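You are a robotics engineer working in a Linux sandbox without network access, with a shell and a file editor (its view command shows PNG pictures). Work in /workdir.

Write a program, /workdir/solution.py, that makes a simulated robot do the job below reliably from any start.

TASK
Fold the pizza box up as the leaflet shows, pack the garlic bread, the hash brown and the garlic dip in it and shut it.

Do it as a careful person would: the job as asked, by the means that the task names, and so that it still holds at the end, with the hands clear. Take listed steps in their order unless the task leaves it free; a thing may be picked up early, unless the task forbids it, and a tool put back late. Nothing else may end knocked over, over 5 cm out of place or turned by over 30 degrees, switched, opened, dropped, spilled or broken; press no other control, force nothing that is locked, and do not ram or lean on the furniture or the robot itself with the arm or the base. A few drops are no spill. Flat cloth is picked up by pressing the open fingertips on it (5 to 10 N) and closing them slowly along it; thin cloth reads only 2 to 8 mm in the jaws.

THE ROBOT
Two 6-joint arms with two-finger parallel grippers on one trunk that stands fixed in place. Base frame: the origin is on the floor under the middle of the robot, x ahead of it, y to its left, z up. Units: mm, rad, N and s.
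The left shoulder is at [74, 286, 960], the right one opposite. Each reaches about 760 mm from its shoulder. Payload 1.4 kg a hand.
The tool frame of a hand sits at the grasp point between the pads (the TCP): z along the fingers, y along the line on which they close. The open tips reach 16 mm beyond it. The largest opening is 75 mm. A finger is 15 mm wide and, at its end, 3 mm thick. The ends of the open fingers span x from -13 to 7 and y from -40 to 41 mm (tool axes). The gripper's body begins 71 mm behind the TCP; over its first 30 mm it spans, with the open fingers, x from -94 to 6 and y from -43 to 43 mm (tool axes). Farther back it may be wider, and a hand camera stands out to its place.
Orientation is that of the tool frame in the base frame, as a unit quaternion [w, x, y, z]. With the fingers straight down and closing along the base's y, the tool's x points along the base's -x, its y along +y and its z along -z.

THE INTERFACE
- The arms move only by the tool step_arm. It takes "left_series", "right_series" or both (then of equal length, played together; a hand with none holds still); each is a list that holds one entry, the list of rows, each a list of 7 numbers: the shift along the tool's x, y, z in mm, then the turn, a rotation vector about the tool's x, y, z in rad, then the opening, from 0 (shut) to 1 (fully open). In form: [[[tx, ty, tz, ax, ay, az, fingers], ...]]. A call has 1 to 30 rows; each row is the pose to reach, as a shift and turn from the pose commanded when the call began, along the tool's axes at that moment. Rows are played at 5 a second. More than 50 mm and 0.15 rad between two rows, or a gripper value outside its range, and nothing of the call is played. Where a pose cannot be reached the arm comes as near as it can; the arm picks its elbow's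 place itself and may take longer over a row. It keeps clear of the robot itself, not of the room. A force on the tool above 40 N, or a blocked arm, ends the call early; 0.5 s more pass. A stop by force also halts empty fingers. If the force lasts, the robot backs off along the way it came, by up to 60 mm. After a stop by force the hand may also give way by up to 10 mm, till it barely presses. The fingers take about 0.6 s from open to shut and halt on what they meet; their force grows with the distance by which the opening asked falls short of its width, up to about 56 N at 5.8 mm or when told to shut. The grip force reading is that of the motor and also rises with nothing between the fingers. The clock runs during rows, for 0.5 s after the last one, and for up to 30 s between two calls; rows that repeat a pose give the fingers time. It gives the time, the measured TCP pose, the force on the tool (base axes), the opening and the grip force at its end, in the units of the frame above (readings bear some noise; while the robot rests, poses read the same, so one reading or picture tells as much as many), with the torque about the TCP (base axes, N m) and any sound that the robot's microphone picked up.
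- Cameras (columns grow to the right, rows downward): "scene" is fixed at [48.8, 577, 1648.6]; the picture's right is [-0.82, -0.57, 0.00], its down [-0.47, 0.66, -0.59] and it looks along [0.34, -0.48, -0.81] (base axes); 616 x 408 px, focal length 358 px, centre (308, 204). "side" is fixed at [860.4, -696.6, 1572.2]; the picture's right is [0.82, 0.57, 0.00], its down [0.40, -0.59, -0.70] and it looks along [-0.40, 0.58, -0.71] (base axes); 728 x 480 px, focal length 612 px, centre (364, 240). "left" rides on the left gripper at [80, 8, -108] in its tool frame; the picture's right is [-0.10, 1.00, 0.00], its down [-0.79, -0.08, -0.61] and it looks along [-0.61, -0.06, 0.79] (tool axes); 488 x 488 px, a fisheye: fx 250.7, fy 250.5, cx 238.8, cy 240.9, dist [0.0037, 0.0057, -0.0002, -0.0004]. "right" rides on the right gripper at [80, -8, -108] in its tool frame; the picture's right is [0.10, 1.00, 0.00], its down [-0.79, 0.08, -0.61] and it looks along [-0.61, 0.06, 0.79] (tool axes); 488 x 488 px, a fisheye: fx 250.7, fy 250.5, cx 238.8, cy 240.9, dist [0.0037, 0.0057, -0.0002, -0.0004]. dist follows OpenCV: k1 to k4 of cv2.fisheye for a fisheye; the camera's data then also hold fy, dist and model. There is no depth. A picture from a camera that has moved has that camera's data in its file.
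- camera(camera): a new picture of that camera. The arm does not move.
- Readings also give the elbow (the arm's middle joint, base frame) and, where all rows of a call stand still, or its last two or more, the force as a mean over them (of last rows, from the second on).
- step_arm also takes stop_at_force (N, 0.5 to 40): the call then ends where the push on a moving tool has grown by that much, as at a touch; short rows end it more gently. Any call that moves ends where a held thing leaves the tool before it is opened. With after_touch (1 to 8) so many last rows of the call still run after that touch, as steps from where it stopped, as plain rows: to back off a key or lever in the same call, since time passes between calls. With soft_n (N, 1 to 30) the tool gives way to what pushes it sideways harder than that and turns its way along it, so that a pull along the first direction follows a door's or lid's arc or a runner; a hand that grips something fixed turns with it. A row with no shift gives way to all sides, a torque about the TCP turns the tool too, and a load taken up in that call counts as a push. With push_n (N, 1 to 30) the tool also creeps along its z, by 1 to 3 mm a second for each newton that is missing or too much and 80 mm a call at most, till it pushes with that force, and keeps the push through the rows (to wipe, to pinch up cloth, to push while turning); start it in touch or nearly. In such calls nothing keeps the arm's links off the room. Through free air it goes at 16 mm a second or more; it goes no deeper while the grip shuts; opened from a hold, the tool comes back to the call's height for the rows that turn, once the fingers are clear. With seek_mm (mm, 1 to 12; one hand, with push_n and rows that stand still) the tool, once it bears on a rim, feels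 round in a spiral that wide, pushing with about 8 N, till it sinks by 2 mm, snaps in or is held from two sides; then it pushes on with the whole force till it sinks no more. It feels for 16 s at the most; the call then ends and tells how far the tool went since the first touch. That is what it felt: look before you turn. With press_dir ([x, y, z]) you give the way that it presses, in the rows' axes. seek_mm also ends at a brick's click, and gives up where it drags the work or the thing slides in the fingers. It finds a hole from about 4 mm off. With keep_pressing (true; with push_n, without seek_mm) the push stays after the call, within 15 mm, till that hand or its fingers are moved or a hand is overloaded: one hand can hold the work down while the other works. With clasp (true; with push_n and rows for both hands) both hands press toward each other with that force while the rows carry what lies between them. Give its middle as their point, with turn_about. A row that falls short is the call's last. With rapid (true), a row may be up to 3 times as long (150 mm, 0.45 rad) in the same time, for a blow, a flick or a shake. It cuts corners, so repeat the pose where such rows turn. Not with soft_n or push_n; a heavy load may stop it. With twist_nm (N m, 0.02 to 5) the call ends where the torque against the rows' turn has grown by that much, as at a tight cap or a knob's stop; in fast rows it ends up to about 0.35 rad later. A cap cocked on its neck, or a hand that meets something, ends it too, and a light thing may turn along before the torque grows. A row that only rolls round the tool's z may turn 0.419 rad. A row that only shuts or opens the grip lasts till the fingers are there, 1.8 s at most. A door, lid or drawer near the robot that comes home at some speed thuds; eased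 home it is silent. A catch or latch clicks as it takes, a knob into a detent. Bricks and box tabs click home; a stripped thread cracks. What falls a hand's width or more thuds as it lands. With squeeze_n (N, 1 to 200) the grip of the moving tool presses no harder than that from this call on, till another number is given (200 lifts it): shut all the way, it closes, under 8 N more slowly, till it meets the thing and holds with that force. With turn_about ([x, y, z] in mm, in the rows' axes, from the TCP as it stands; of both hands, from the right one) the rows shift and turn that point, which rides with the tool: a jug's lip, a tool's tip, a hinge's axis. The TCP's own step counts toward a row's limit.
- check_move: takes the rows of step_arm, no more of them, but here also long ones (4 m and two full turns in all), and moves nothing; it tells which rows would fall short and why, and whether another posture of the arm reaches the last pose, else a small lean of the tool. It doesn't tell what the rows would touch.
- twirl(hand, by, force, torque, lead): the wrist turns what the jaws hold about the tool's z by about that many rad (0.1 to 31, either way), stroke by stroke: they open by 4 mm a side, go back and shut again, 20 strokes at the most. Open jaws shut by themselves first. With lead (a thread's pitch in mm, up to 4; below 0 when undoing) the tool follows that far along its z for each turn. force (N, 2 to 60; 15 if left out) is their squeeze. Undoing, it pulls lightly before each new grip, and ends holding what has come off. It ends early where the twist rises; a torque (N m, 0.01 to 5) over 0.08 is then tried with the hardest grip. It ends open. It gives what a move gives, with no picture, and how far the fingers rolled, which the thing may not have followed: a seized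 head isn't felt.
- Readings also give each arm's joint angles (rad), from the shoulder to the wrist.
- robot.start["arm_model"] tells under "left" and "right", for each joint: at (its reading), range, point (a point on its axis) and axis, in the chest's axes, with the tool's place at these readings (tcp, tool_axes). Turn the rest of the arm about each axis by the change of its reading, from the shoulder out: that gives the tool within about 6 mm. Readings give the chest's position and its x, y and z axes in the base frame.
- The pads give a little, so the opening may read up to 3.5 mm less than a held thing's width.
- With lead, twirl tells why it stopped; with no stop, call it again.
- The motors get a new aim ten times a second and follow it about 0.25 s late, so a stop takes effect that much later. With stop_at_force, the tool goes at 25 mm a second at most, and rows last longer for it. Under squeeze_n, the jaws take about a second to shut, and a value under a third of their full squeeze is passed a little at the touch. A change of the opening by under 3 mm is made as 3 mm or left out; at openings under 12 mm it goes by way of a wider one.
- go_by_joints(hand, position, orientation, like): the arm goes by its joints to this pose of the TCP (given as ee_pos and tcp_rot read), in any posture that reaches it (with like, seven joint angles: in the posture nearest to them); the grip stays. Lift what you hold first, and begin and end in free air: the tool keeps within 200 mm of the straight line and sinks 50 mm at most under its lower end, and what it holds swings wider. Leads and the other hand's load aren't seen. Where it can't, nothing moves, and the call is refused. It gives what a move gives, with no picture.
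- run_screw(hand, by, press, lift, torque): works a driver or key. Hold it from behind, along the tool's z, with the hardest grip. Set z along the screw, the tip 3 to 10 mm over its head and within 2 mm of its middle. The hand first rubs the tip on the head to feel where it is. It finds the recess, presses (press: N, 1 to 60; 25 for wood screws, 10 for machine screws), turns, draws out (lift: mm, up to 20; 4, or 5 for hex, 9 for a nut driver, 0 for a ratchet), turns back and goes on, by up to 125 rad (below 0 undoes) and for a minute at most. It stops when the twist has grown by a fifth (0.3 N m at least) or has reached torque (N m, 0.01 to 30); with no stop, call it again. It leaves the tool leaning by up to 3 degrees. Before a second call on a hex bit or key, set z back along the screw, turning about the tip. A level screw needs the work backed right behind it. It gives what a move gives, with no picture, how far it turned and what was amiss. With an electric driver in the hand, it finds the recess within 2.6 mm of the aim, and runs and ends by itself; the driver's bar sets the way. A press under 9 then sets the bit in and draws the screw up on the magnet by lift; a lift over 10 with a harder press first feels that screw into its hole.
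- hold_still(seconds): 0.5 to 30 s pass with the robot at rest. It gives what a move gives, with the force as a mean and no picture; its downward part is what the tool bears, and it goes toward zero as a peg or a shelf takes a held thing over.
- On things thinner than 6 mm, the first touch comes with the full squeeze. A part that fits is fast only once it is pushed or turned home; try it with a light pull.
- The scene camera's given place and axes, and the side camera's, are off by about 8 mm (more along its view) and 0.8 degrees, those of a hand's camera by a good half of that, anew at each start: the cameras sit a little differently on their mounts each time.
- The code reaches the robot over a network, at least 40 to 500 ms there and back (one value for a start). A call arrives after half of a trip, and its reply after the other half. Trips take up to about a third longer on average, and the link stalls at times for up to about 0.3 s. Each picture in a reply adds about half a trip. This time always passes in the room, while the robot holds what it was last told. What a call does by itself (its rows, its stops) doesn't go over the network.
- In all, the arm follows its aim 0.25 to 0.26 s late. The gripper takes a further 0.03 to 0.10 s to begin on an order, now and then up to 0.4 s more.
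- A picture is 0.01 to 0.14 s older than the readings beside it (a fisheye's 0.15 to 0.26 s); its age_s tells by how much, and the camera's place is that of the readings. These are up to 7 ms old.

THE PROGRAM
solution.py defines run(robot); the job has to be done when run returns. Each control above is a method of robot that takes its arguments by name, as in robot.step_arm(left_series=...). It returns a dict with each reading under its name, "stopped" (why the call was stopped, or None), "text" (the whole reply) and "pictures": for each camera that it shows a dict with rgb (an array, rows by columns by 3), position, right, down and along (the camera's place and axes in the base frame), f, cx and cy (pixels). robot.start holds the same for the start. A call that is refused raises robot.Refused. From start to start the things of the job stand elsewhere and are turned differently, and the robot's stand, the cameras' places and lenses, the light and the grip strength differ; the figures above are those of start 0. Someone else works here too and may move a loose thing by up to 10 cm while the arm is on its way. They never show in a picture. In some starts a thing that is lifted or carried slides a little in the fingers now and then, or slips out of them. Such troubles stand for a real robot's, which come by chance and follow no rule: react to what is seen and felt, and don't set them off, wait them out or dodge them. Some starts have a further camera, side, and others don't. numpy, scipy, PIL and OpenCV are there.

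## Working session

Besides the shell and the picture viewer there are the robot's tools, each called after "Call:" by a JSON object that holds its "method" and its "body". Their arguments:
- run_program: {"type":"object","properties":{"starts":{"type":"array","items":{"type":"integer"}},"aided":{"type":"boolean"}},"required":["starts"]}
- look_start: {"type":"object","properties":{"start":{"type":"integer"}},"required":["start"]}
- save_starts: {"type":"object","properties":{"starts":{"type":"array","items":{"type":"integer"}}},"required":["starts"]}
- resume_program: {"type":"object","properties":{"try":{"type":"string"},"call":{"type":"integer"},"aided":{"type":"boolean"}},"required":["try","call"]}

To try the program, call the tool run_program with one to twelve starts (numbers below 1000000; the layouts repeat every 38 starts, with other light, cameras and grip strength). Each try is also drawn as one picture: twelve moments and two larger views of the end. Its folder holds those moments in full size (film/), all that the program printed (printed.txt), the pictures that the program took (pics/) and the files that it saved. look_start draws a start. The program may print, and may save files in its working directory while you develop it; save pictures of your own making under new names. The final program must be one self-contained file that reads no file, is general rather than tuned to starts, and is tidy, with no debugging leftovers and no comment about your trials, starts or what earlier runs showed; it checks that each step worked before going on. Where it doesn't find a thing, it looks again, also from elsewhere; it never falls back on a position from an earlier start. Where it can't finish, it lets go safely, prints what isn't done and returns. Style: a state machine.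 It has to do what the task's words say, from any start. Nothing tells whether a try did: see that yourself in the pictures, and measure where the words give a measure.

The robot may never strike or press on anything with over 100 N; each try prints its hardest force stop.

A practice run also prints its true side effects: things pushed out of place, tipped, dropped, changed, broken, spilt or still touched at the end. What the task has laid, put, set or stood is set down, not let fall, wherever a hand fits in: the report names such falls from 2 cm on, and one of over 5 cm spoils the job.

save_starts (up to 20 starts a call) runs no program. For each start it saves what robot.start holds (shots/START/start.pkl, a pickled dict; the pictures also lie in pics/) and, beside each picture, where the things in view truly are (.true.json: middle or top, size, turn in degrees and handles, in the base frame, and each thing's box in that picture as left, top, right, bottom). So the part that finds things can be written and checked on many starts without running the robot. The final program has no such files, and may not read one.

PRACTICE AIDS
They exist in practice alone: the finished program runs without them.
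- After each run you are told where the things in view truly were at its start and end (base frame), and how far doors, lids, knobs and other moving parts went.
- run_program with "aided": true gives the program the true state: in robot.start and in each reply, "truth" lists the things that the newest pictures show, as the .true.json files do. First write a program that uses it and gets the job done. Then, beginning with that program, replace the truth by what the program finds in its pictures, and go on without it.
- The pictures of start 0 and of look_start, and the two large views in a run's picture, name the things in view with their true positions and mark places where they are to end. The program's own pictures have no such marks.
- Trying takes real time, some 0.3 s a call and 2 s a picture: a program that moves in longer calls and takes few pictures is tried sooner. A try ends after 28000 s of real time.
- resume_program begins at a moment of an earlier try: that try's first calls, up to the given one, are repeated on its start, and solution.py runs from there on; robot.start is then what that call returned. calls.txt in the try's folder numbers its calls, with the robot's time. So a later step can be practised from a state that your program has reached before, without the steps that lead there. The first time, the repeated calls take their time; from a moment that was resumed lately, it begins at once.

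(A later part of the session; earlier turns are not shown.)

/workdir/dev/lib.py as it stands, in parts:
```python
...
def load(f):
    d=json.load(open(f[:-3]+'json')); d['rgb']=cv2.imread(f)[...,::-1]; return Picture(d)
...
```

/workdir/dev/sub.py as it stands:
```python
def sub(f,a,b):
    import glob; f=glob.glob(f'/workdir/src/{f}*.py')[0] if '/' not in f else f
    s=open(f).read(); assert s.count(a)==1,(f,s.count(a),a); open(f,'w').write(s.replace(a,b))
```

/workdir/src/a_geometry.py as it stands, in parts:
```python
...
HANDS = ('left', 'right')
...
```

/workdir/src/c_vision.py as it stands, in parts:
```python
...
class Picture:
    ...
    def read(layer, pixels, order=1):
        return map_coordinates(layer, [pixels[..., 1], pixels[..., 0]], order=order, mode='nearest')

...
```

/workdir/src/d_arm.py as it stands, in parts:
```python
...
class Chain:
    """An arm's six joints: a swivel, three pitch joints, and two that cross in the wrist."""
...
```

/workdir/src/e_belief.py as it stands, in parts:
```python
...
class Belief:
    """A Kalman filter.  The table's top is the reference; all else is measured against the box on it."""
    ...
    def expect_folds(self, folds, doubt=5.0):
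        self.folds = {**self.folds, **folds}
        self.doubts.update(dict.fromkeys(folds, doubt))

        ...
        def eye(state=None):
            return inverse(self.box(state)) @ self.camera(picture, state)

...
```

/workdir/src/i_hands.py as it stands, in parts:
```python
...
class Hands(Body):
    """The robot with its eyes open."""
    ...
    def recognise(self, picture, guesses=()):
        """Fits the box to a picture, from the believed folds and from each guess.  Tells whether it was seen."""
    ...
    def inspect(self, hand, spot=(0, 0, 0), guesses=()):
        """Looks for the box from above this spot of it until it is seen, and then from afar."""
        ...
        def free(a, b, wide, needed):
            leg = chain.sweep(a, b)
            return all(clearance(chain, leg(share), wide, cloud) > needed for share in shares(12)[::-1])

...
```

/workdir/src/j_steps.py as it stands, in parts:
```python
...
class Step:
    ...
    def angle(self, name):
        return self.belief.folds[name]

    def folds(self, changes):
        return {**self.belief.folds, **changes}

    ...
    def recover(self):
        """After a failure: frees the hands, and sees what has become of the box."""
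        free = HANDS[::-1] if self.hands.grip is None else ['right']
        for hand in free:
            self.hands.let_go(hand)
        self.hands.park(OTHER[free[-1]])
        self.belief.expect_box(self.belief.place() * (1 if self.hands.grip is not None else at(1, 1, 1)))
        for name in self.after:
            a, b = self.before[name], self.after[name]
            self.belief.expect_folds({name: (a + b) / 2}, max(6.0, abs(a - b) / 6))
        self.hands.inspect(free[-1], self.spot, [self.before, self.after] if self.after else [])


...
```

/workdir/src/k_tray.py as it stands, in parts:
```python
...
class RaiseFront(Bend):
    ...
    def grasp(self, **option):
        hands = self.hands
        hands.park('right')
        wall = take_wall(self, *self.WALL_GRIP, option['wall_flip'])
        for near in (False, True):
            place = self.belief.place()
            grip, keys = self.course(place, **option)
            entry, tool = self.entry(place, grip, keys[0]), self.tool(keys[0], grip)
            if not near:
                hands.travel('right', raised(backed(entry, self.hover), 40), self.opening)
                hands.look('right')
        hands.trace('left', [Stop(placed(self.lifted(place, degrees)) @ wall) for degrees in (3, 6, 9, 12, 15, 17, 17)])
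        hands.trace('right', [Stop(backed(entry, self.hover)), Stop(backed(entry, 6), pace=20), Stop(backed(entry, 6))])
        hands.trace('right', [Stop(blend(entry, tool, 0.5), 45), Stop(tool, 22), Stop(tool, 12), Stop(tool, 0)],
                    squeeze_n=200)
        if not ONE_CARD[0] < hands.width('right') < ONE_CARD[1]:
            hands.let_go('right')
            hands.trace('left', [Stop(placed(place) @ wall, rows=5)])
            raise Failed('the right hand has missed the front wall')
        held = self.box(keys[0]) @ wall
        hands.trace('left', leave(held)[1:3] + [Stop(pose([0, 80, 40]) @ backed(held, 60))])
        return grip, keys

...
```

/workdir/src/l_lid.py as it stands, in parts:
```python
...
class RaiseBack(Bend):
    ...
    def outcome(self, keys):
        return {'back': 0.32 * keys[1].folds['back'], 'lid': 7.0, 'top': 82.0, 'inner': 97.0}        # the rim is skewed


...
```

View /workdir/view/m.png

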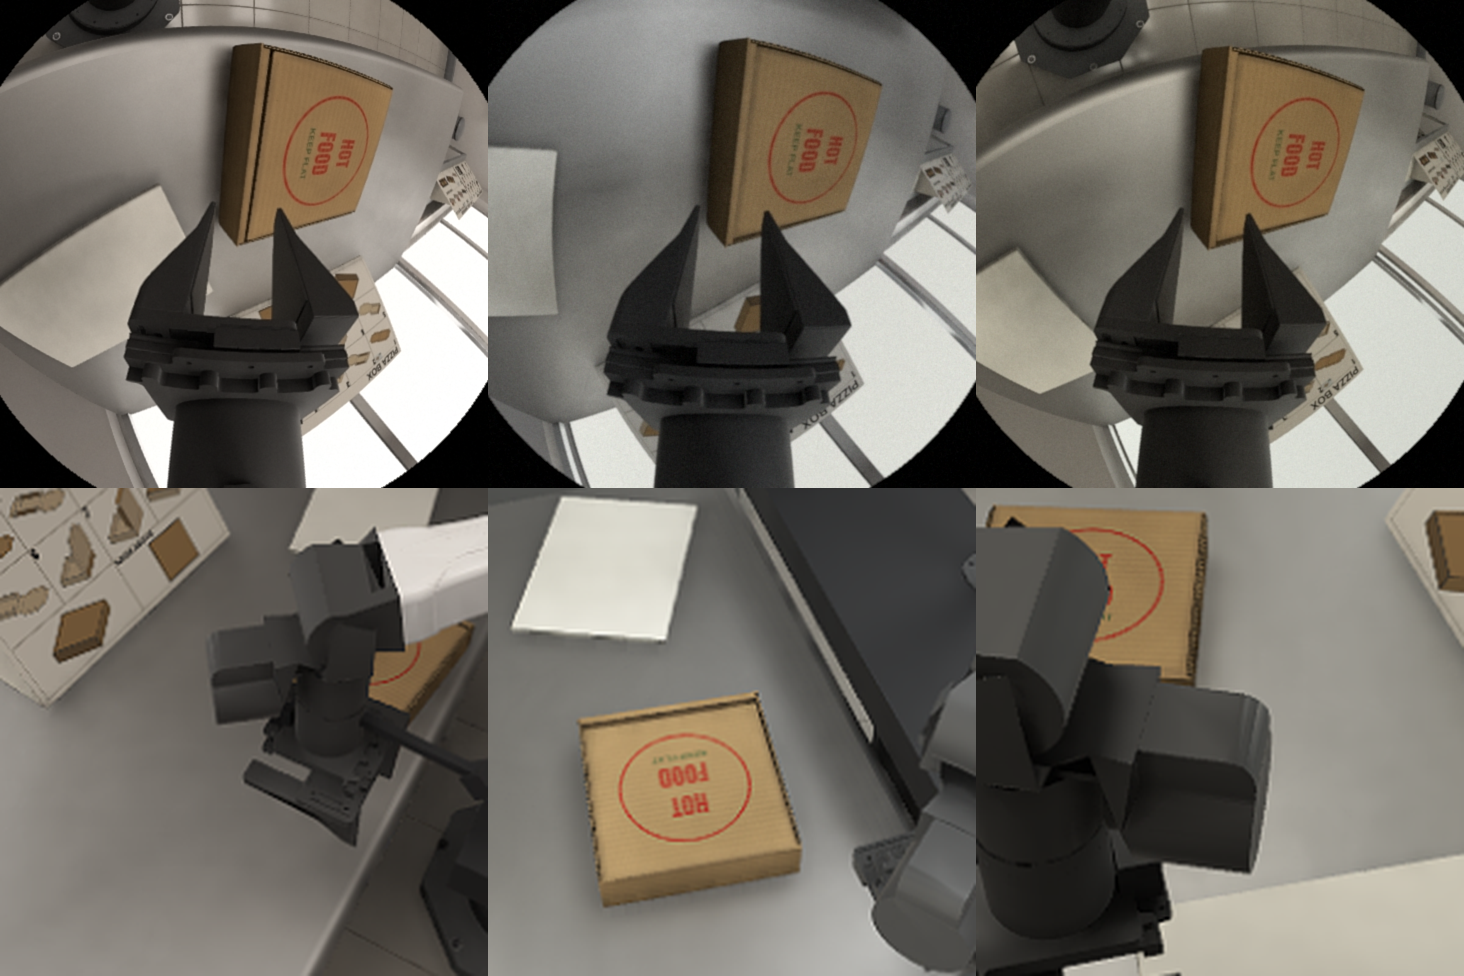

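```bash
cd /workdir && python3 - <<'E'
exec(open('dev/sub.py').read())
sub('l_', """        return {'back': 0.32 * keys[1].folds['back'], 'lid': 7.0, 'top': 82.0, 'inner': 97.0}        # the rim is skewed
""", """        return {'back': keys[1].folds['back'] - 48.0, 'lid': 2.0, 'top': 82.0, 'inner': 97.0}        # the rim is skewed

    def review(self, place):
        \"\"\"The lid shows only from above.  It rests the lower, the harder the back wall has rubbed on the ears.\"\"\"
        super().review(place)
        self.belief.expect_folds({name: self.after[name] for name in ('back', 'lid')}, 6.0)
        self.hands.inspect(self.hand, self.spot, [{'back': 28.0, 'lid': 8.0}, {'back': 18.0, 'lid': 6.0}])
""")
sub('j_', """        self.hands.inspect(free[-1], self.spot, [self.before, self.after] if self.after else [])
""", """        guesses = [self.before, self.after] if self.after else []
        if self.angle('back') > 15:        # a raised lid is most of what shows, and is easily pushed
            self.belief.expect_folds({name: self.angle(name) for name in ('back', 'lid')}, 6.0)
            guesses += [{'back': self.angle('back') + off} for off in (-10, 10)]
        self.hands.inspect(free[-1], self.spot, guesses)
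""")
sub('m_', """        hands = self.hands
        for move in partial(hands.park, 'right'), self.steps['put the box down'].release, partial(hands.park, 'left'):
""", """        park, state = self.hands.park, 'put the box down'
        for move in (partial(park, 'right'), partial(self.advance, state), self.steps[state].release,
                     partial(park, 'left')):
""")
E
cat dev/t_wrong.py | head -40; sed -n 150,236p src/c_vision.py
```

```text
exec(open('/workdir/dev/cases.py').read())
R='045_start17 051_start35 057_start35 059_start35 060_start35'.split(); rng=np.random.default_rng(0); out=[]; k=0
for r,n,b,p,T,tp,tilt in cases(R):
    k+=1
    if k%2 or tilt>2 or (r=='059' and n>221) or (r=='060' and 217<n<232): continue
    a=rng.uniform(0,6.3); d=rng.uniform(35,100); pl=tp+[d*np.cos(a),d*np.sin(a),rng.normal()*8]; b.expect_box(pl,7)
    for q,v in T.items():
        if abs(v)>3: b.expect_folds({q:v+rng.normal()*2},2.5)
    F=b.fit(p,b.folds); t0=time.time(); place,sc=find_box((p,b.camera(p)),b.folds,pl,(130,130,36)); dt=time.time()-t0; b.expect_box(place,8); G=b.fit(p,b.folds); b.accept(G)
    print(r,n,'%.0f wrong %.0f %.2f | find %.2f'%(d,F.count,F.share,sc),place-tp,'%.1fs %.0f %.2f'%(dt,G.count,G.share),b.part('box')[:3]-tp)
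    return np.percentile(picture.read(picture.warmth, pixels), 70) if len(pixels) else 0.2


def shifted(eye, change, pivot):
    """The pose moved by three shifts (mm) and three turns (degrees) round the pivot."""
    return pose(change[:3]) @ about(pivot, rotation(np.radians(change[3:6]))) @ eye


def shift_between(eye, moved, pivot):
    move = moved @ inverse(eye)
    return np.r_[apply(move, pivot) - pivot, np.degrees(rotation_vector(move[:3, :3]))]


class Fit:
    """The camera's pose in the box's frame, and the folds, fitted to a picture.

    `spread` is the covariance of the guess, as `shifted` round the camera counts it; `doubts` are those
    of the folds.  Which lines show depends on the folds, so the fit is begun from several guesses.
    """

    ATTEMPTS = 5

    def __init__(self, picture, eye, spread, folds, doubts):
        self.picture, self.guess, self.given = picture, eye, folds
        self.prior = block_diag(spread, np.diag([doubts[name] ** 2 for name in folds]))
        self.root, self.chance = np.linalg.cholesky(self.prior), np.random.default_rng(0)
        self.change, self.covariance = np.zeros(len(self.prior)), self.prior
        self.score, self.shown, self.found = -np.inf, np.zeros(len(PANELS)), np.zeros(len(PANELS))
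        for attempt in range(self.ATTEMPTS):
            self.settle(self.root @ self.chance.normal(size=len(self.root)) if attempt % 2 else self.change)
        self.eye, self.folds = self.state(self.change)
        self.doubts = dict(zip(folds, np.sqrt(np.diag(self.covariance))[6:]))
        self.count, self.share = self.found.sum(), self.found.sum() / max(self.shown.sum(), 1)

    def state(self, change):
        folds = {name: angle + delta for (name, angle), delta in zip(self.given.items(), change[6:])}
        return shifted(self.guess, change, self.guess[:3, 3]), folds

    def offsets(self, lines, change):
        eye, folds = self.state(change)
        places = mark_places(folds, lines.chosen, lines.faces)[0]
        return ((self.picture.project(apply(inverse(eye), places)) - lines.pixels) * lines.normals).sum(1)

    def settle(self, change):
        """Fits from this change on, and keeps the result if it is the best so far."""
        for reach in (None, 4, 2.5, 2):
            lines = Lines(self.picture, *self.state(change))
            if len(lines.pixels) < 8:
                return
            slopes = np.array([self.offsets(lines, change + 0.01 * e) / 0.01 for e in np.eye(len(change))]).T
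            if reach is None:
                change = self.search(lines, slopes, change)
            else:
                change, covariance, agreement = self.refine(lines, slopes, change, reach)
        weights = LINE_WEIGHTS[lines.kinds]
        score = (agreement - 0.3) @ weights - 0.7 * np.square(np.linalg.solve(self.root, change)).sum()
        if score > self.score:
            self.score, self.change, self.covariance = score, change, covariance
            self.shown, self.found = (np.bincount(MARK_PANEL[lines.chosen], part, len(PANELS))
                                      for part in (weights, weights * agreement))

    def search(self, lines, slopes, change):
        """Tries many changes, ever closer round those that lay most lines on the picture's."""
        origin, slopes = slopes @ change, slopes @ self.root
        reach = int(np.clip(np.percentile(3 * np.linalg.norm(slopes, axis=1) + np.abs(origin), 85), 5, 60))
        value, shifts = lines.evidence(self.picture, reach)
        value = np.maximum(value - 0.15, 0) * LINE_WEIGHTS[lines.kinds][:, None]
        value[:, [0, -1]] = 0
        tries = self.chance.normal(size=(3000, len(change))) * 1.2
        for blur in reach / np.array([7, 9, 12, 16, 24, 40, 60]):
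            wide = gaussian_filter(maximum_filter1d(value, 1 + 2 * round(blur), axis=1), (0, blur + 1))
            index = np.rint((tries @ slopes.T - origin - shifts[0]) * 2).astype(int).clip(0, len(shifts) - 1)
            total = wide[np.arange(len(wide)), index].sum(1) - 0.15 * (tries ** 2).sum(1)
            best = tries[np.argsort(-total)[:50]]
            mixed = best[self.chance.integers(50, size=(3, 1200))]
            tries = np.vstack([best, mixed[0] + self.chance.uniform(0.1, 0.7, (1200, 1)) * (mixed[1] - mixed[2])])
        return self.root @ best[0]

    def refine(self, lines, slopes, change, reach):
        """Robust least squares: the new change, its covariance, and how well each line agrees (0 to 1)."""
        found, weight = lines.match(self.picture, reach)
        stiffness, step = np.linalg.inv(self.prior), np.zeros(len(change))
        for width in (reach, reach / 2, reach / 3, reach / 4, reach / 4):
            trust = weight / (1 + ((slopes @ step - found) / max(width, 0.8)) ** 2) ** 2
            information = slopes.T @ (slopes * trust[:, None]) + stiffness
            step = np.linalg.solve(information, slopes.T @ (trust * found) - stiffness @ change)
        return change + step, np.linalg.inv(information), (weight > 0) / (1 + (slopes @ step - found) ** 4)
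```

```bash
cd /workdir && cat > dev/t_back.py <<'E'
exec(open('/workdir/dev/lib.py').read())
def looks(run):
    d=f'/workdir/runs/{run}'; D=pickle.load(open(d+'/log.pkl','rb'))
    chains={k:Chain(D['model'][k],np.array([0,0,960.])) for k in HANDS}
    fs=sorted(glob.glob(d+'/pics/*.png'))
    cams=[e for e in D['log'] if e['name']=='camera']
    fs=[f for f in fs if not os.path.basename(f).startswith('000')]
    assert len(fs)==len(cams),(len(fs),len(cams))
    byn={e['n']:f for e,f in zip(cams,fs)}; st={e['n']:e['state'] for e in cams}
    for L in D['looks']:
        if L['n'] not in byn or L['camera'] not in byn[L['n']]: continue
        def make(L=L):
            p=load(byn[L['n']]); p.camera=L['camera']; p.angles=L['angles']; p.usable=np.unpackbits(L['usable'])[:p.usable.size].reshape(p.usable.shape)
            b=Belief(chains); b.state=L['state'].copy(); b.covariance=L['cov'].astype(float); b.folds=dict(L['folds']); b.doubts=dict(L['doubts'])
            h=Hands.__new__(Hands); h.belief=b; h.grip=np.eye(4) if L['held'] else None
            return h,p
        yield st[L['n']],L,make
if __name__=='__main__':
  for run in sys.argv[1:]:
    for st,L,make in looks(run):
        if st in('fold the first wing','fold the flap') :
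            out=[]
            for db,dl in((-12,6),(12,-6)):
              for wide in(0,1):
                h,p=make(); b=h.belief; f={'back':b.folds['back']+db,'lid':b.folds['lid']+dl}; b.expect_folds(f,6 if wide else 2)
                ok=h.recognise(p,[{'back':f['back']+o} for o in(-10,10)] if wide else ())
                out.append('%s %3.0f %3.0f'%('ok' if ok else 'NO',b.folds['back']-L['true']['back'],b.folds['lid']-L['true']['lid']))
            print(run[-3:],L['n'],st[9:],L['camera'],'%.2f'%L['share'],' | '.join(out))
E
ls -d runs/076*; timeout 500 python3 dev/t_back.py 076_start425 076_start431 076_start443 2>&1 | tail -30
```

```text
runs/076_start341
runs/076_start380
runs/076_start406
runs/076_start412
runs/076_start425
runs/076_start428
runs/076_start431
runs/076_start436
runs/076_start437
runs/076_start443
runs/076_start445
runs/076_start449
425 245 first wing right 0.67 ok  -9   8 | ok   1  -2 | ok   8  -7 | ok   7  -7
425 251 first wing right 0.62 ok -11   7 | ok   1  -2 | ok   6  -6 | ok   5  -6
425 271 flap left 0.61 ok  -4   5 | ok   0  -1 | NO  13  -8 | ok   3  -3
425 277 flap left 0.55 ok  -4   4 | ok  -3   2 | NO  15  -8 | ok  -2   2
431 231 first wing right 0.66 NO -13   7 | ok   1  -3 | ok   7  -7 | ok   7  -7
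431 237 first wing right 0.62 ok -11   7 | ok   0  -2 | ok   6  -6 | ok   4  -5
431 257 flap left 0.65 ok  -3   4 | ok  -2   2 | ok   9 -10 | ok   1  -1
431 263 flap left 0.74 ok  -3   3 | ok  -2   2 | ok  10 -13 | ok  -2   1
443 230 first wing right 0.69 NO -11   5 | ok   3  -4 | ok   8  -8 | ok   6  -6
443 236 first wing right 0.66 ok -11   7 | ok  -0  -1 | ok   6  -5 | ok   4  -5
443 256 flap left 0.48 ok  -4   5 | ok  -1   1 | NO  13  -8 | ok   1  -1
443 262 flap left 0.61 ok  -4   4 | ok  -2   2 | NO  16 -10 | ok  -1   1
```

```bash
cd /workdir && dev/mk && (python3 dev/dry.py 3 16 26 > /tmp/d1.txt 2>&1 & python3 dev/dry.py 22 9 4 > /tmp/d2.txt 2>&1; wait; tail -n 4 /tmp/d1.txt /tmp/d2.txt | cut -c1-250)
```

```text
==> /tmp/d1.txt <==
3 3 e310 t591 moves 8 cpu 32 fold flap:m10/c5 pack garlic bread:m10/c16 OK
16 16 e210 t562 moves 6 cpu 27 fold flap:m10/c5 OK
26 26 e310 t590 moves 8 cpu 27 fold flap:m10/c5 OK

==> /tmp/d2.txt <==
22 22 e160 t560 moves 6 cpu 81 lift near ear:m10/c9 start near side(Drag):m4/c0 start near side:m2/c0 start far side(Drag):m3/c0 raise front wall:m3/c0 roll front wall over:m3/c0 fold first wing(Carry):m4/c0 fold flap:m10/c5 OK
9 9 e260 t590 moves 7 cpu 129 fold flap:m10/c5 OK
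4 4 e310 t591 moves 8 cpu 38 fold flap:m10/c5 OK
```

Call:
{"method": "run_program", "body": {"starts": [1067,2014,2015,2016,2018,2020,2029,2030,2036,2037,2040,2046], "aided": true}}

```text
start 1067: the program ran to its end; ended at 1025 s after 364 calls; force stops 0; side effects: none; picture: runs/079_start1067/film.png
truly, at the start (base frame, mm): pizza box middle [490.0, 150.0, 741.0], turned 30.0 degrees; garlic bread middle [703.0, -275.0, 760.0], turned -115.0 degrees; pizza box inside top [489.0, 152.0, 743.0], turned 30.0 degrees; hash brown middle [629.0, -223.0, 759.0], turned -125.0 degrees; garlic dip middle [546.0, -201.0, 764.0], turned -107.0 degrees; pizza box left side middle [381.0, 88.0, 741.0], turned to 0.0 degrees (shut 90.0, open 0.0); pizza box left back ear middle [316.0, 202.0, 741.0], turned to 0.0 degrees (shut 90.0, open 0.0); pizza box left front ear middle [446.0, -27.0, 741.0], turned to -0.0 degrees (shut 90.0, open 0.0); pizza box back wall middle [425.0, 264.0, 741.0], turned to -0.0 degrees (shut 90.0, open 0.0); pizza box front wall middle [554.0, 37.0, 741.0], turned to -0.0 degrees (shut 90.0, open 0.0); pizza box left lid wing middle [261.0, 319.0, 741.0], turned to 0.0 degrees (shut 90.0, open 0.0); pizza box wall top middle [568.0, 13.0, 741.0], turned to 0.0 degrees (shut 90.0, open 0.0); pizza box inner wall middle [581.0, -11.0, 741.0], turned to 0.0 degrees (shut 90.0, open 0.0); pizza box lid middle [363.0, 373.0, 741.0], turned to 0.0 degrees (shut 90.0, open 0.0); pizza box right side middle [599.0, 212.0, 741.0], turned to 0.0 degrees (shut 90.0, open 0.0); pizza box right back ear middle [535.0, 326.0, 741.0], turned to 0.0 degrees (shut 90.0, open 0.0)
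truly, at the end (base frame, mm): pizza box middle [386.0, 123.0, 741.0], turned -6.0 degrees; garlic bread middle [428.0, 118.0, 753.0], turned -94.0 degrees; pizza box inside top [386.0, 124.0, 743.0], turned -6.0 degrees; hash brown middle [349.0, 170.0, 752.0], turned -96.0 degrees; garlic dip middle [342.0, 88.0, 757.0], turned -3.0 degrees; pizza box left back ear middle [324.0, 234.0, 765.0], turned to 89.5 degrees (shut 90.0, open 0.0); pizza box back wall middle [398.0, 229.0, 766.0], turned to 88.5 degrees (shut 90.0, open 0.0); pizza box left lid wing middle [290.0, 137.0, 767.0], turned to 90.7 degrees (shut 90.0, open 0.0); pizza box right back ear middle [472.0, 217.0, 766.0], turned to 89.5 degrees (shut 90.0, open 0.0); pizza box left side middle [286.0, 134.0, 766.0], turned to 91.1 degrees (shut 90.0, open 0.0); pizza box lid middle [387.0, 129.0, 786.0], turned to 93.4 degrees (shut 90.0, open 0.0)
truly, parts that move: pizza box left side turns from 90 (shut) to 0 (open) degrees: 0 at the start, -0.1 to 133.6 on the way, 91.1 at the end; pizza box left back ear turns from 90 (shut) to 0 (open) degrees: 0 at the start, -0.6 to 149.2 on the way, 89.5 at the end; pizza box left front ear turns from 90 (shut) to 0 (open) degrees: -0 at the start, -0 to 148.8 on the way, 89.6 at the end; pizza box back wall turns from 90 (shut) to 0 (open) degrees: -0 at the start, -0.6 to 89.5 on the way, 88.5 at the end; pizza box front wall turns from 90 (shut) to 0 (open) degrees: -0 at the start, -2.2 to 90.5 on the way, 89.4 at the end; pizza box left lid wing turns from 90 (shut) to 0 (open) degrees: 0 at the start, -0.4 to 152.4 on the way, 90.7 at the end; pizza box wall top turns from 90 (shut) to 0 (open) degrees: 0 at the start, 0 to 97.1 on the way, 93.2 at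 the end; pizza box inner wall turns from 90 (shut) to 0 (open) degrees: 0 at the start, 0 to 110.3 on the way, 86 at the end
pack the hash brown: the right arm stopped: stopped in row 11 (right hand): the held thing left the tool; the commanded pose is now the measured one
The box is folded, packed and shut.

start 2014: the program ran to its end; ended at 979 s after 334 calls; force stops 1, the hardest at 40 N; side effects: none; picture: runs/079_start2014/film.png
truly, at the start (base frame, mm): pizza box middle [433.0, 95.0, 741.0], turned 11.0 degrees; garlic bread middle [609.0, -292.0, 760.0], turned -103.0 degrees; pizza box inside top [432.0, 97.0, 743.0], turned 11.0 degrees; hash brown middle [526.0, -255.0, 759.0], turned -113.0 degrees; garlic dip middle [441.0, -250.0, 764.0], turned -95.0 degrees; pizza box left side middle [309.0, 70.0, 741.0], turned to 0.0 degrees (shut 90.0, open 0.0); pizza box left front ear middle [336.0, -59.0, 741.0], turned to -0.0 degrees (shut 90.0, open 0.0); pizza box left back ear middle [284.0, 198.0, 741.0], turned to 0.0 degrees (shut 90.0, open 0.0); pizza box front wall middle [458.0, -33.0, 741.0], turned to -0.0 degrees (shut 90.0, open 0.0); pizza box wall top middle [464.0, -60.0, 741.0], turned to 0.0 degrees (shut 90.0, open 0.0); pizza box inner wall middle [469.0, -86.0, 741.0], turned to 0.0 degrees (shut 90.0, open 0.0); pizza box back wall middle [407.0, 223.0, 741.0], turned to -0.0 degrees (shut 90.0, open 0.0); pizza box left lid wing middle [268.0, 327.0, 741.0], turned to 0.0 degrees (shut 90.0, open 0.0); pizza box right side middle [556.0, 120.0, 741.0], turned to 0.0 degrees (shut 90.0, open 0.0); pizza box right front ear middle [582.0, -10.0, 741.0], turned to 0.0 degrees (shut 90.0, open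 0.0); pizza box lid middle [382.0, 347.0, 741.0], turned to 0.0 degrees (shut 90.0, open 0.0)
truly, at the end (base frame, mm): pizza box middle [377.0, 152.0, 741.0], turned -6.0 degrees; garlic bread middle [421.0, 145.0, 753.0], turned -96.0 degrees; pizza box inside top [378.0, 153.0, 743.0], turned -6.0 degrees; hash brown middle [342.0, 193.0, 752.0], turned -102.0 degrees; garlic dip middle [332.0, 121.0, 757.0], turned 8.0 degrees; pizza box left back ear middle [315.0, 263.0, 765.0], turned to 89.4 degrees (shut 90.0, open 0.0); pizza box back wall middle [389.0, 259.0, 766.0], turned to 87.7 degrees (shut 90.0, open 0.0); pizza box left lid wing middle [282.0, 166.0, 767.0], turned to 90.8 degrees (shut 90.0, open 0.0); order board middle [528.0, -266.0, 745.0], turned -107.0 degrees; pizza box left side middle [277.0, 163.0, 766.0], turned to 89.9 degrees (shut 90.0, open 0.0); pizza box right back ear middle [463.0, 247.0, 766.0], turned to 89.4 degrees (shut 90.0, open 0.0); pizza box lid middle [378.0, 159.0, 786.0], turned to 94.1 degrees (shut 90.0, open 0.0)
truly, parts that move: pizza box left side turns from 90 (shut) to 0 (open) degrees: 0 at the start, -0.1 to 132.3 on the way, 89.9 at the end; pizza box left front ear turns from 90 (shut) to 0 (open) degrees: -0 at the start, -0 to 149.8 on the way, 89.6 at the end; pizza box left back ear turns from 90 (shut) to 0 (open) degrees: 0 at the start, -0.5 to 148.4 on the way, 89.4 at the end; pizza box front wall turns from 90 (shut) to 0 (open) degrees: -0 at the start, -2.9 to 90.5 on the way, 89.4 at the end; pizza box wall top turns from 90 (shut) to 0 (open) degrees: 0 at the start, 0 to 97.1 on the way, 93.1 at the end; pizza box inner wall turns from 90 (shut) to 0 (open) degrees: 0 at the start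, 0 to 111.6 on the way, 86 at the end; pizza box back wall turns from 90 (shut) to 0 (open) degrees: -0 at the start, -0.4 to 89.8 on the way, 87.7 at the end; pizza box left lid wing turns from 90 (shut) to 0 (open) degrees: 0 at the start, 0 to 152.4 on the way, 90.8 at the end
start the near side: the left arm stopped: stopped in row 9 (left hand): the force on the tool passed its limit at 40 N (the readings are from after the stop); the commanded pose is now the measured one
The box is folded, packed and shut.

start 2015: the program ran to its end; ended at 977 s after 356 calls; force stops 0; side effects: none; picture: runs/079_start2015/film.png
truly, at the start (base frame, mm): pizza box middle [341.0, 84.0, 741.0], turned -18.0 degrees; garlic bread middle [424.0, -403.0, 760.0], turned -130.0 degrees; pizza box inside top [342.0, 86.0, 743.0], turned -18.0 degrees; hash brown middle [366.0, -334.0, 759.0], turned -140.0 degrees; garlic dip middle [293.0, -290.0, 764.0], turned -122.0 degrees; pizza box front wall middle [302.0, -40.0, 741.0], turned to -0.0 degrees (shut 90.0, open 0.0); pizza box wall top middle [294.0, -66.0, 741.0], turned to -0.0 degrees (shut 90.0, open 0.0); pizza box left front ear middle [182.0, -4.0, 741.0], turned to 0.0 degrees (shut 90.0, open 0.0); pizza box inner wall middle [286.0, -92.0, 741.0], turned to 0.0 degrees (shut 90.0, open 0.0); pizza box left side middle [222.0, 122.0, 741.0], turned to 0.0 degrees (shut 90.0, open 0.0); pizza box right front ear middle [421.0, -80.0, 741.0], turned to -0.0 degrees (shut 90.0, open 0.0); order board middle [363.0, -344.0, 745.0], turned -134.0 degrees; pizza box right side middle [461.0, 47.0, 741.0], turned to 0.0 degrees (shut 90.0, open 0.0); pizza box back wall middle [381.0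, 209.0, 741.0], turned to -0.0 degrees (shut 90.0, open 0.0); pizza box left back ear middle [261.0, 246.0, 741.0], turned to 0.0 degrees (shut 90.0, open 0.0); pizza box right back ear middle [500.0, 171.0, 741.0], turned to 0.0 degrees (shut 90.0, open 0.0)
truly, at the end (base frame, mm): pizza box middle [362.0, 117.0, 741.0], turned -16.0 degrees; garlic bread middle [404.0, 105.0, 753.0], turned -105.0 degrees; pizza box inside top [363.0, 118.0, 743.0], turned -16.0 degrees; hash brown middle [334.0, 166.0, 752.0], turned -105.0 degrees; garlic dip middle [313.0, 87.0, 757.0], turned -68.0 degrees; order board middle [363.0, -344.0, 745.0], turned -134.0 degrees; pizza box left back ear middle [319.0, 236.0, 766.0], turned to 89.4 degrees (shut 90.0, open 0.0); pizza box back wall middle [392.0, 220.0, 766.0], turned to 87.5 degrees (shut 90.0, open 0.0); pizza box left lid wing middle [271.0, 147.0, 767.0], turned to 91.9 degrees (shut 90.0, open 0.0); pizza box left side middle [265.0, 144.0, 766.0], turned to 89.8 degrees (shut 90.0, open 0.0); pizza box right back ear middle [462.0, 196.0, 765.0], turned to 89.4 degrees (shut 90.0, open 0.0); pizza box lid middle [364.0, 123.0, 786.0], turned to 94.4 degrees (shut 90.0, open 0.0)
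truly, parts that move: pizza box front wall turns from 90 (shut) to 0 (open) degrees: -0 at the start, -1.7 to 90.5 on the way, 89.4 at the end; pizza box wall top turns from 90 (shut) to 0 (open) degrees: -0 at the start, -0 to 97.8 on the way, 93.3 at the end; pizza box left front ear turns from 90 (shut) to 0 (open) degrees: 0 at the start, 0 to 149.2 on the way, 89.6 at the end; pizza box inner wall turns from 90 (shut) to 0 (open) degrees: 0 at the start, 0 to 110.1 on the way, 85.9 at the end; pizza box left side turns from 90 (shut) to 0 (open) degrees: 0 at the start, -0.1 to 134.4 on the way, 89.8 at the end; pizza box right front ear turns from 90 (shut) to 0 (open) degrees: -0 at the start, -38 to 148.8 on the way, 89.6 at the end; pizza box right side turns from 90 (shut) to 0 (open) degrees: 0 at the start, 0 to 150.3 on the way, 89.9 at the end; pizza box back wall turns from 90 (shut) to 0 (open) degrees: -0 at the start, -0.6 to 89.5 on the way, 87.5 at the end
pack the garlic dip: the garlic dip has moved
The box is folded, packed and shut.

start 2016: the program ran to its end; ended at 988 s after 333 calls; force stops 0; side effects: none; picture: runs/079_start2016/film.png
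truly, at the start (base frame, mm): pizza box middle [373.0, 127.0, 741.0], turned -5.0 degrees; garlic bread middle [394.0, -213.0, 760.0], turned -11.0 degrees; pizza box inside top [373.0, 129.0, 743.0], turned -5.0 degrees; hash brown middle [361.0, -298.0, 759.0], turned -21.0 degrees; garlic dip middle [359.0, -383.0, 764.0], turned -3.0 degrees; pizza box left front ear middle [237.0, 6.0, 741.0], turned to -0.0 degrees (shut 90.0, open 0.0); order board middle [372.0, -296.0, 745.0], turned -15.0 degrees; pizza box left side middle [248.0, 138.0, 741.0], turned to 0.0 degrees (shut 90.0, open 0.0); pizza box front wall middle [362.0, -3.0, 741.0], turned to -0.0 degrees (shut 90.0, open 0.0); pizza box wall top middle [360.0, -31.0, 741.0], turned to 0.0 degrees (shut 90.0, open 0.0); pizza box inner wall middle [357.0, -57.0, 741.0], turned to 0.0 degrees (shut 90.0, open 0.0); pizza box left back ear middle [259.0, 267.0, 741.0], turned to 0.0 degrees (shut 90.0, open 0.0); pizza box right front ear middle [487.0, -16.0, 741.0], turned to -0.0 degrees (shut 90.0, open 0.0); pizza box right side middle [498.0, 116.0, 741.0], turned to 0.0 degrees (shut 90.0, open 0.0); pizza box back wall middle [384.0, 257.0, 741.0], turned to -0.0 degrees (shut 90.0, open 0.0); pizza box right back ear middle [509.0, 246.0, 741.0], turned to 0.0 degrees (shut 90.0, open 0.0)
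truly, at the end (base frame, mm): pizza box middle [377.0, 117.0, 741.0], turned -16.0 degrees; garlic bread middle [418.0, 101.0, 753.0], turned 74.0 degrees; pizza box inside top [377.0, 118.0, 743.0], turned -16.0 degrees; hash brown middle [348.0, 169.0, 752.0], turned 74.0 degrees; garlic dip middle [327.0, 83.0, 757.0], turned 91.0 degrees; order board middle [372.0, -296.0, 745.0], turned -15.0 degrees; pizza box left back ear middle [333.0, 236.0, 766.0], turned to 89.4 degrees (shut 90.0, open 0.0); pizza box back wall middle [406.0, 220.0, 766.0], turned to 87.5 degrees (shut 90.0, open 0.0); pizza box left lid wing middle [285.0, 147.0, 767.0], turned to 91.2 degrees (shut 90.0, open 0.0); pizza box left side middle [279.0, 144.0, 766.0], turned to 89.7 degrees (shut 90.0, open 0.0); pizza box right back ear middle [476.0, 196.0, 766.0], turned to 89.4 degrees (shut 90.0, open 0.0); pizza box lid middle [379.0, 123.0, 786.0], turned to 94.4 degrees (shut 90.0, open 0.0)
truly, parts that move: pizza box left front ear turns from 90 (shut) to 0 (open) degrees: -0 at the start, -0 to 150.1 on the way, 89.6 at the end; pizza box left side turns from 90 (shut) to 0 (open) degrees: 0 at the start, -0.1 to 133.1 on the way, 89.7 at the end; pizza box front wall turns from 90 (shut) to 0 (open) degrees: -0 at the start, -1.7 to 90.5 on the way, 89.4 at the end; pizza box wall top turns from 90 (shut) to 0 (open) degrees: 0 at the start, 0 to 97.7 on the way, 91.6 at the end; pizza box inner wall turns from 90 (shut) to 0 (open) degrees: 0 at the start, 0 to 111.3 on the way, 87.5 at the end; pizza box left back ear turns from 90 (shut) to 0 (open) degrees: 0 at the start, -0.4 to 148.8 on the way, 89.4 at the end; pizza box right front ear turns from 90 (shut) to 0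 (open) degrees: -0 at the start, -38.2 to 145.7 on the way, 89.6 at the end; pizza box right side turns from 90 (shut) to 0 (open) degrees: 0 at the start, -0.2 to 150.3 on the way, 89.7 at the end
The box is folded, packed and shut.

start 2018: the program ran to its end; ended at 1006 s after 361 calls; force stops 0; side effects: none; picture: runs/079_start2018/film.png
truly, at the start (base frame, mm): pizza box middle [470.0, 69.0, 741.0], turned -12.0 degrees; garlic bread middle [458.0, -395.0, 760.0], turned -166.0 degrees; pizza box inside top [470.0, 70.0, 743.0], turned -12.0 degrees; hash brown middle [452.0, -304.0, 759.0], turned -176.0 degrees; garlic dip middle [417.0, -226.0, 764.0], turned -158.0 degrees; pizza box left front ear middle [319.0, -35.0, 741.0], turned to 0.0 degrees (shut 90.0, open 0.0); pizza box left side middle [347.0, 95.0, 741.0], turned to 0.0 degrees (shut 90.0, open 0.0); pizza box front wall middle [443.0, -59.0, 741.0], turned to -0.0 degrees (shut 90.0, open 0.0); pizza box wall top middle [437.0, -86.0, 741.0], turned to -0.0 degrees (shut 90.0, open 0.0); pizza box inner wall middle [431.0, -112.0, 741.0], turned to 0.0 degrees (shut 90.0, open 0.0); pizza box left back ear middle [374.0, 222.0, 741.0], turned to 0.0 degrees (shut 90.0, open 0.0); pizza box back wall middle [497.0, 197.0, 741.0], turned to -0.0 degrees (shut 90.0, open 0.0); pizza box right front ear middle [565.0, -87.0, 741.0], turned to -0.0 degrees (shut 90.0, open 0.0); pizza box right side middle [593.0, 42.0, 741.0], turned to 0.0 degrees (shut 90.0, open 0.0); order board middle [443.0, -311.0, 745.0], turned -170.0 degrees; pizza box left lid wing middle [410.0, 347.0, 741.0], turned to 0.0 degrees (shut 90.0, open 0.0)
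truly, at the end (base frame, mm): pizza box middle [388.0, 143.0, 741.0], turned -8.0 degrees; garlic bread middle [428.0, 134.0, 753.0], turned -112.0 degrees; pizza box inside top [388.0, 144.0, 743.0], turned -8.0 degrees; hash brown middle [351.0, 188.0, 752.0], turned -97.0 degrees; garlic dip middle [341.0, 108.0, 757.0], turned -54.0 degrees; order board middle [443.0, -311.0, 745.0], turned -170.0 degrees; pizza box left back ear middle [328.0, 255.0, 766.0], turned to 89.4 degrees (shut 90.0, open 0.0); pizza box back wall middle [402.0, 249.0, 766.0], turned to 87.5 degrees (shut 90.0, open 0.0); pizza box left lid wing middle [293.0, 160.0, 767.0], turned to 92.2 degrees (shut 90.0, open 0.0); pizza box left side middle [287.0, 156.0, 766.0], turned to 89.9 degrees (shut 90.0, open 0.0); pizza box right back ear middle [476.0, 235.0, 766.0], turned to 89.4 degrees (shut 90.0, open 0.0); pizza box lid middle [389.0, 150.0, 786.0], turned to 94.4 degrees (shut 90.0, open 0.0)
truly, parts that move: pizza box left front ear turns from 90 (shut) to 0 (open) degrees: 0 at the start, 0 to 150 on the way, 89.6 at the end; pizza box left side turns from 90 (shut) to 0 (open) degrees: 0 at the start, 0 to 133.4 on the way, 89.9 at the end; pizza box front wall turns from 90 (shut) to 0 (open) degrees: -0 at the start, -1.7 to 90.5 on the way, 89.4 at the end; pizza box wall top turns from 90 (shut) to 0 (open) degrees: -0 at the start, -0 to 100.4 on the way, 93.1 at the end; pizza box inner wall turns from 90 (shut) to 0 (open) degrees: 0 at the start, 0 to 109.6 on the way, 86 at the end; pizza box left back ear turns from 90 (shut) to 0 (open) degrees: 0 at the start, -0.8 to 149.4 on the way, 89.4 at the end; pizza box back wall turns from 90 (shut) to 0 (open)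 degrees: -0 at the start, -0.7 to 90.2 on the way, 87.5 at the end; pizza box right front ear turns from 90 (shut) to 0 (open) degrees: -0 at the start, -39.2 to 148.4 on the way, 89.6 at the end
The box is folded, packed and shut.

start 2020: the program ran to its end; ended at 930 s after 340 calls; force stops 0; side effects: none; picture: runs/079_start2020/film.png
truly, at the start (base frame, mm): pizza box middle [458.0, 164.0, 741.0], turned 18.0 degrees; garlic bread middle [481.0, -169.0, 760.0], turned 88.0 degrees; pizza box inside top [458.0, 166.0, 743.0], turned 18.0 degrees; hash brown middle [569.0, -188.0, 759.0], turned 78.0 degrees; garlic dip middle [654.0, -177.0, 764.0], turned 96.0 degrees; pizza box left side middle [339.0, 126.0, 741.0], turned to 0.0 degrees (shut 90.0, open 0.0); pizza box left front ear middle [379.0, 0.0, 741.0], turned to -0.0 degrees (shut 90.0, open 0.0); pizza box left back ear middle [299.0, 249.0, 741.0], turned to 0.0 degrees (shut 90.0, open 0.0); pizza box front wall middle [498.0, 40.0, 741.0], turned to -0.0 degrees (shut 90.0, open 0.0); pizza box back wall middle [418.0, 289.0, 741.0], turned to -0.0 degrees (shut 90.0, open 0.0); pizza box wall top middle [507.0, 14.0, 741.0], turned to 0.0 degrees (shut 90.0, open 0.0); pizza box inner wall middle [515.0, -12.0, 741.0], turned to 0.0 degrees (shut 90.0, open 0.0); order board middle [566.0, -178.0, 745.0], turned 84.0 degrees; pizza box left lid wing middle [268.0, 376.0, 741.0], turned to 0.0 degrees (shut 90.0, open 0.0); pizza box right side middle [578.0, 203.0, 741.0], turned to 0.0 degrees (shut 90.0, open 0.0); pizza box right front ear middle [618.0, 77.0, 741.0], turned to -0.0 degrees (shut 90.0, open 0.0)
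truly, at the end (base frame, mm): pizza box middle [369.0, 121.0, 741.0], turned -15.0 degrees; garlic bread middle [407.0, 107.0, 753.0], turned 60.0 degrees; pizza box inside top [369.0, 123.0, 743.0], turned -15.0 degrees; hash brown middle [342.0, 173.0, 752.0], turned 74.0 degrees; garlic dip middle [319.0, 93.0, 757.0], turned -169.0 degrees; pizza box left back ear middle [324.0, 241.0, 765.0], turned to 89.4 degrees (shut 90.0, open 0.0); pizza box back wall middle [397.0, 225.0, 766.0], turned to 87.5 degrees (shut 90.0, open 0.0); pizza box left lid wing middle [277.0, 151.0, 767.0], turned to 91.7 degrees (shut 90.0, open 0.0); pizza box left side middle [271.0, 148.0, 766.0], turned to 90.1 degrees (shut 90.0, open 0.0); pizza box right back ear middle [468.0, 201.0, 766.0], turned to 89.4 degrees (shut 90.0, open 0.0); pizza box lid middle [371.0, 128.0, 786.0], turned to 94.4 degrees (shut 90.0, open 0.0)
truly, parts that move: pizza box left side turns from 90 (shut) to 0 (open) degrees: 0 at the start, 0 to 132.8 on the way, 90.1 at the end; pizza box left front ear turns from 90 (shut) to 0 (open) degrees: -0 at the start, -0 to 149.3 on the way, 89.6 at the end; pizza box left back ear turns from 90 (shut) to 0 (open) degrees: 0 at the start, -0.4 to 148.4 on the way, 89.4 at the end; pizza box front wall turns from 90 (shut) to 0 (open) degrees: -0 at the start, -2.4 to 90.5 on the way, 89.4 at the end; pizza box back wall turns from 90 (shut) to 0 (open) degrees: -0 at the start, -0.6 to 89.2 on the way, 87.5 at the end; pizza box wall top turns from 90 (shut) to 0 (open) degrees: 0 at the start, 0 to 97.6 on the way, 92.9 at the end; pizza box inner wall turns from 90 (shut) to 0 (open) degrees: 0 at the start, 0 to 112.2 on the way, 86.2 at the end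; pizza box left lid wing turns from 90 (shut) to 0 (open) degrees: 0 at the start, -0.2 to 154.1 on the way, 91.7 at the end
The box is folded, packed and shut.

start 2029: the program ran to its end; ended at 986 s after 353 calls; force stops 0; side effects: none; picture: runs/079_start2029/film.png
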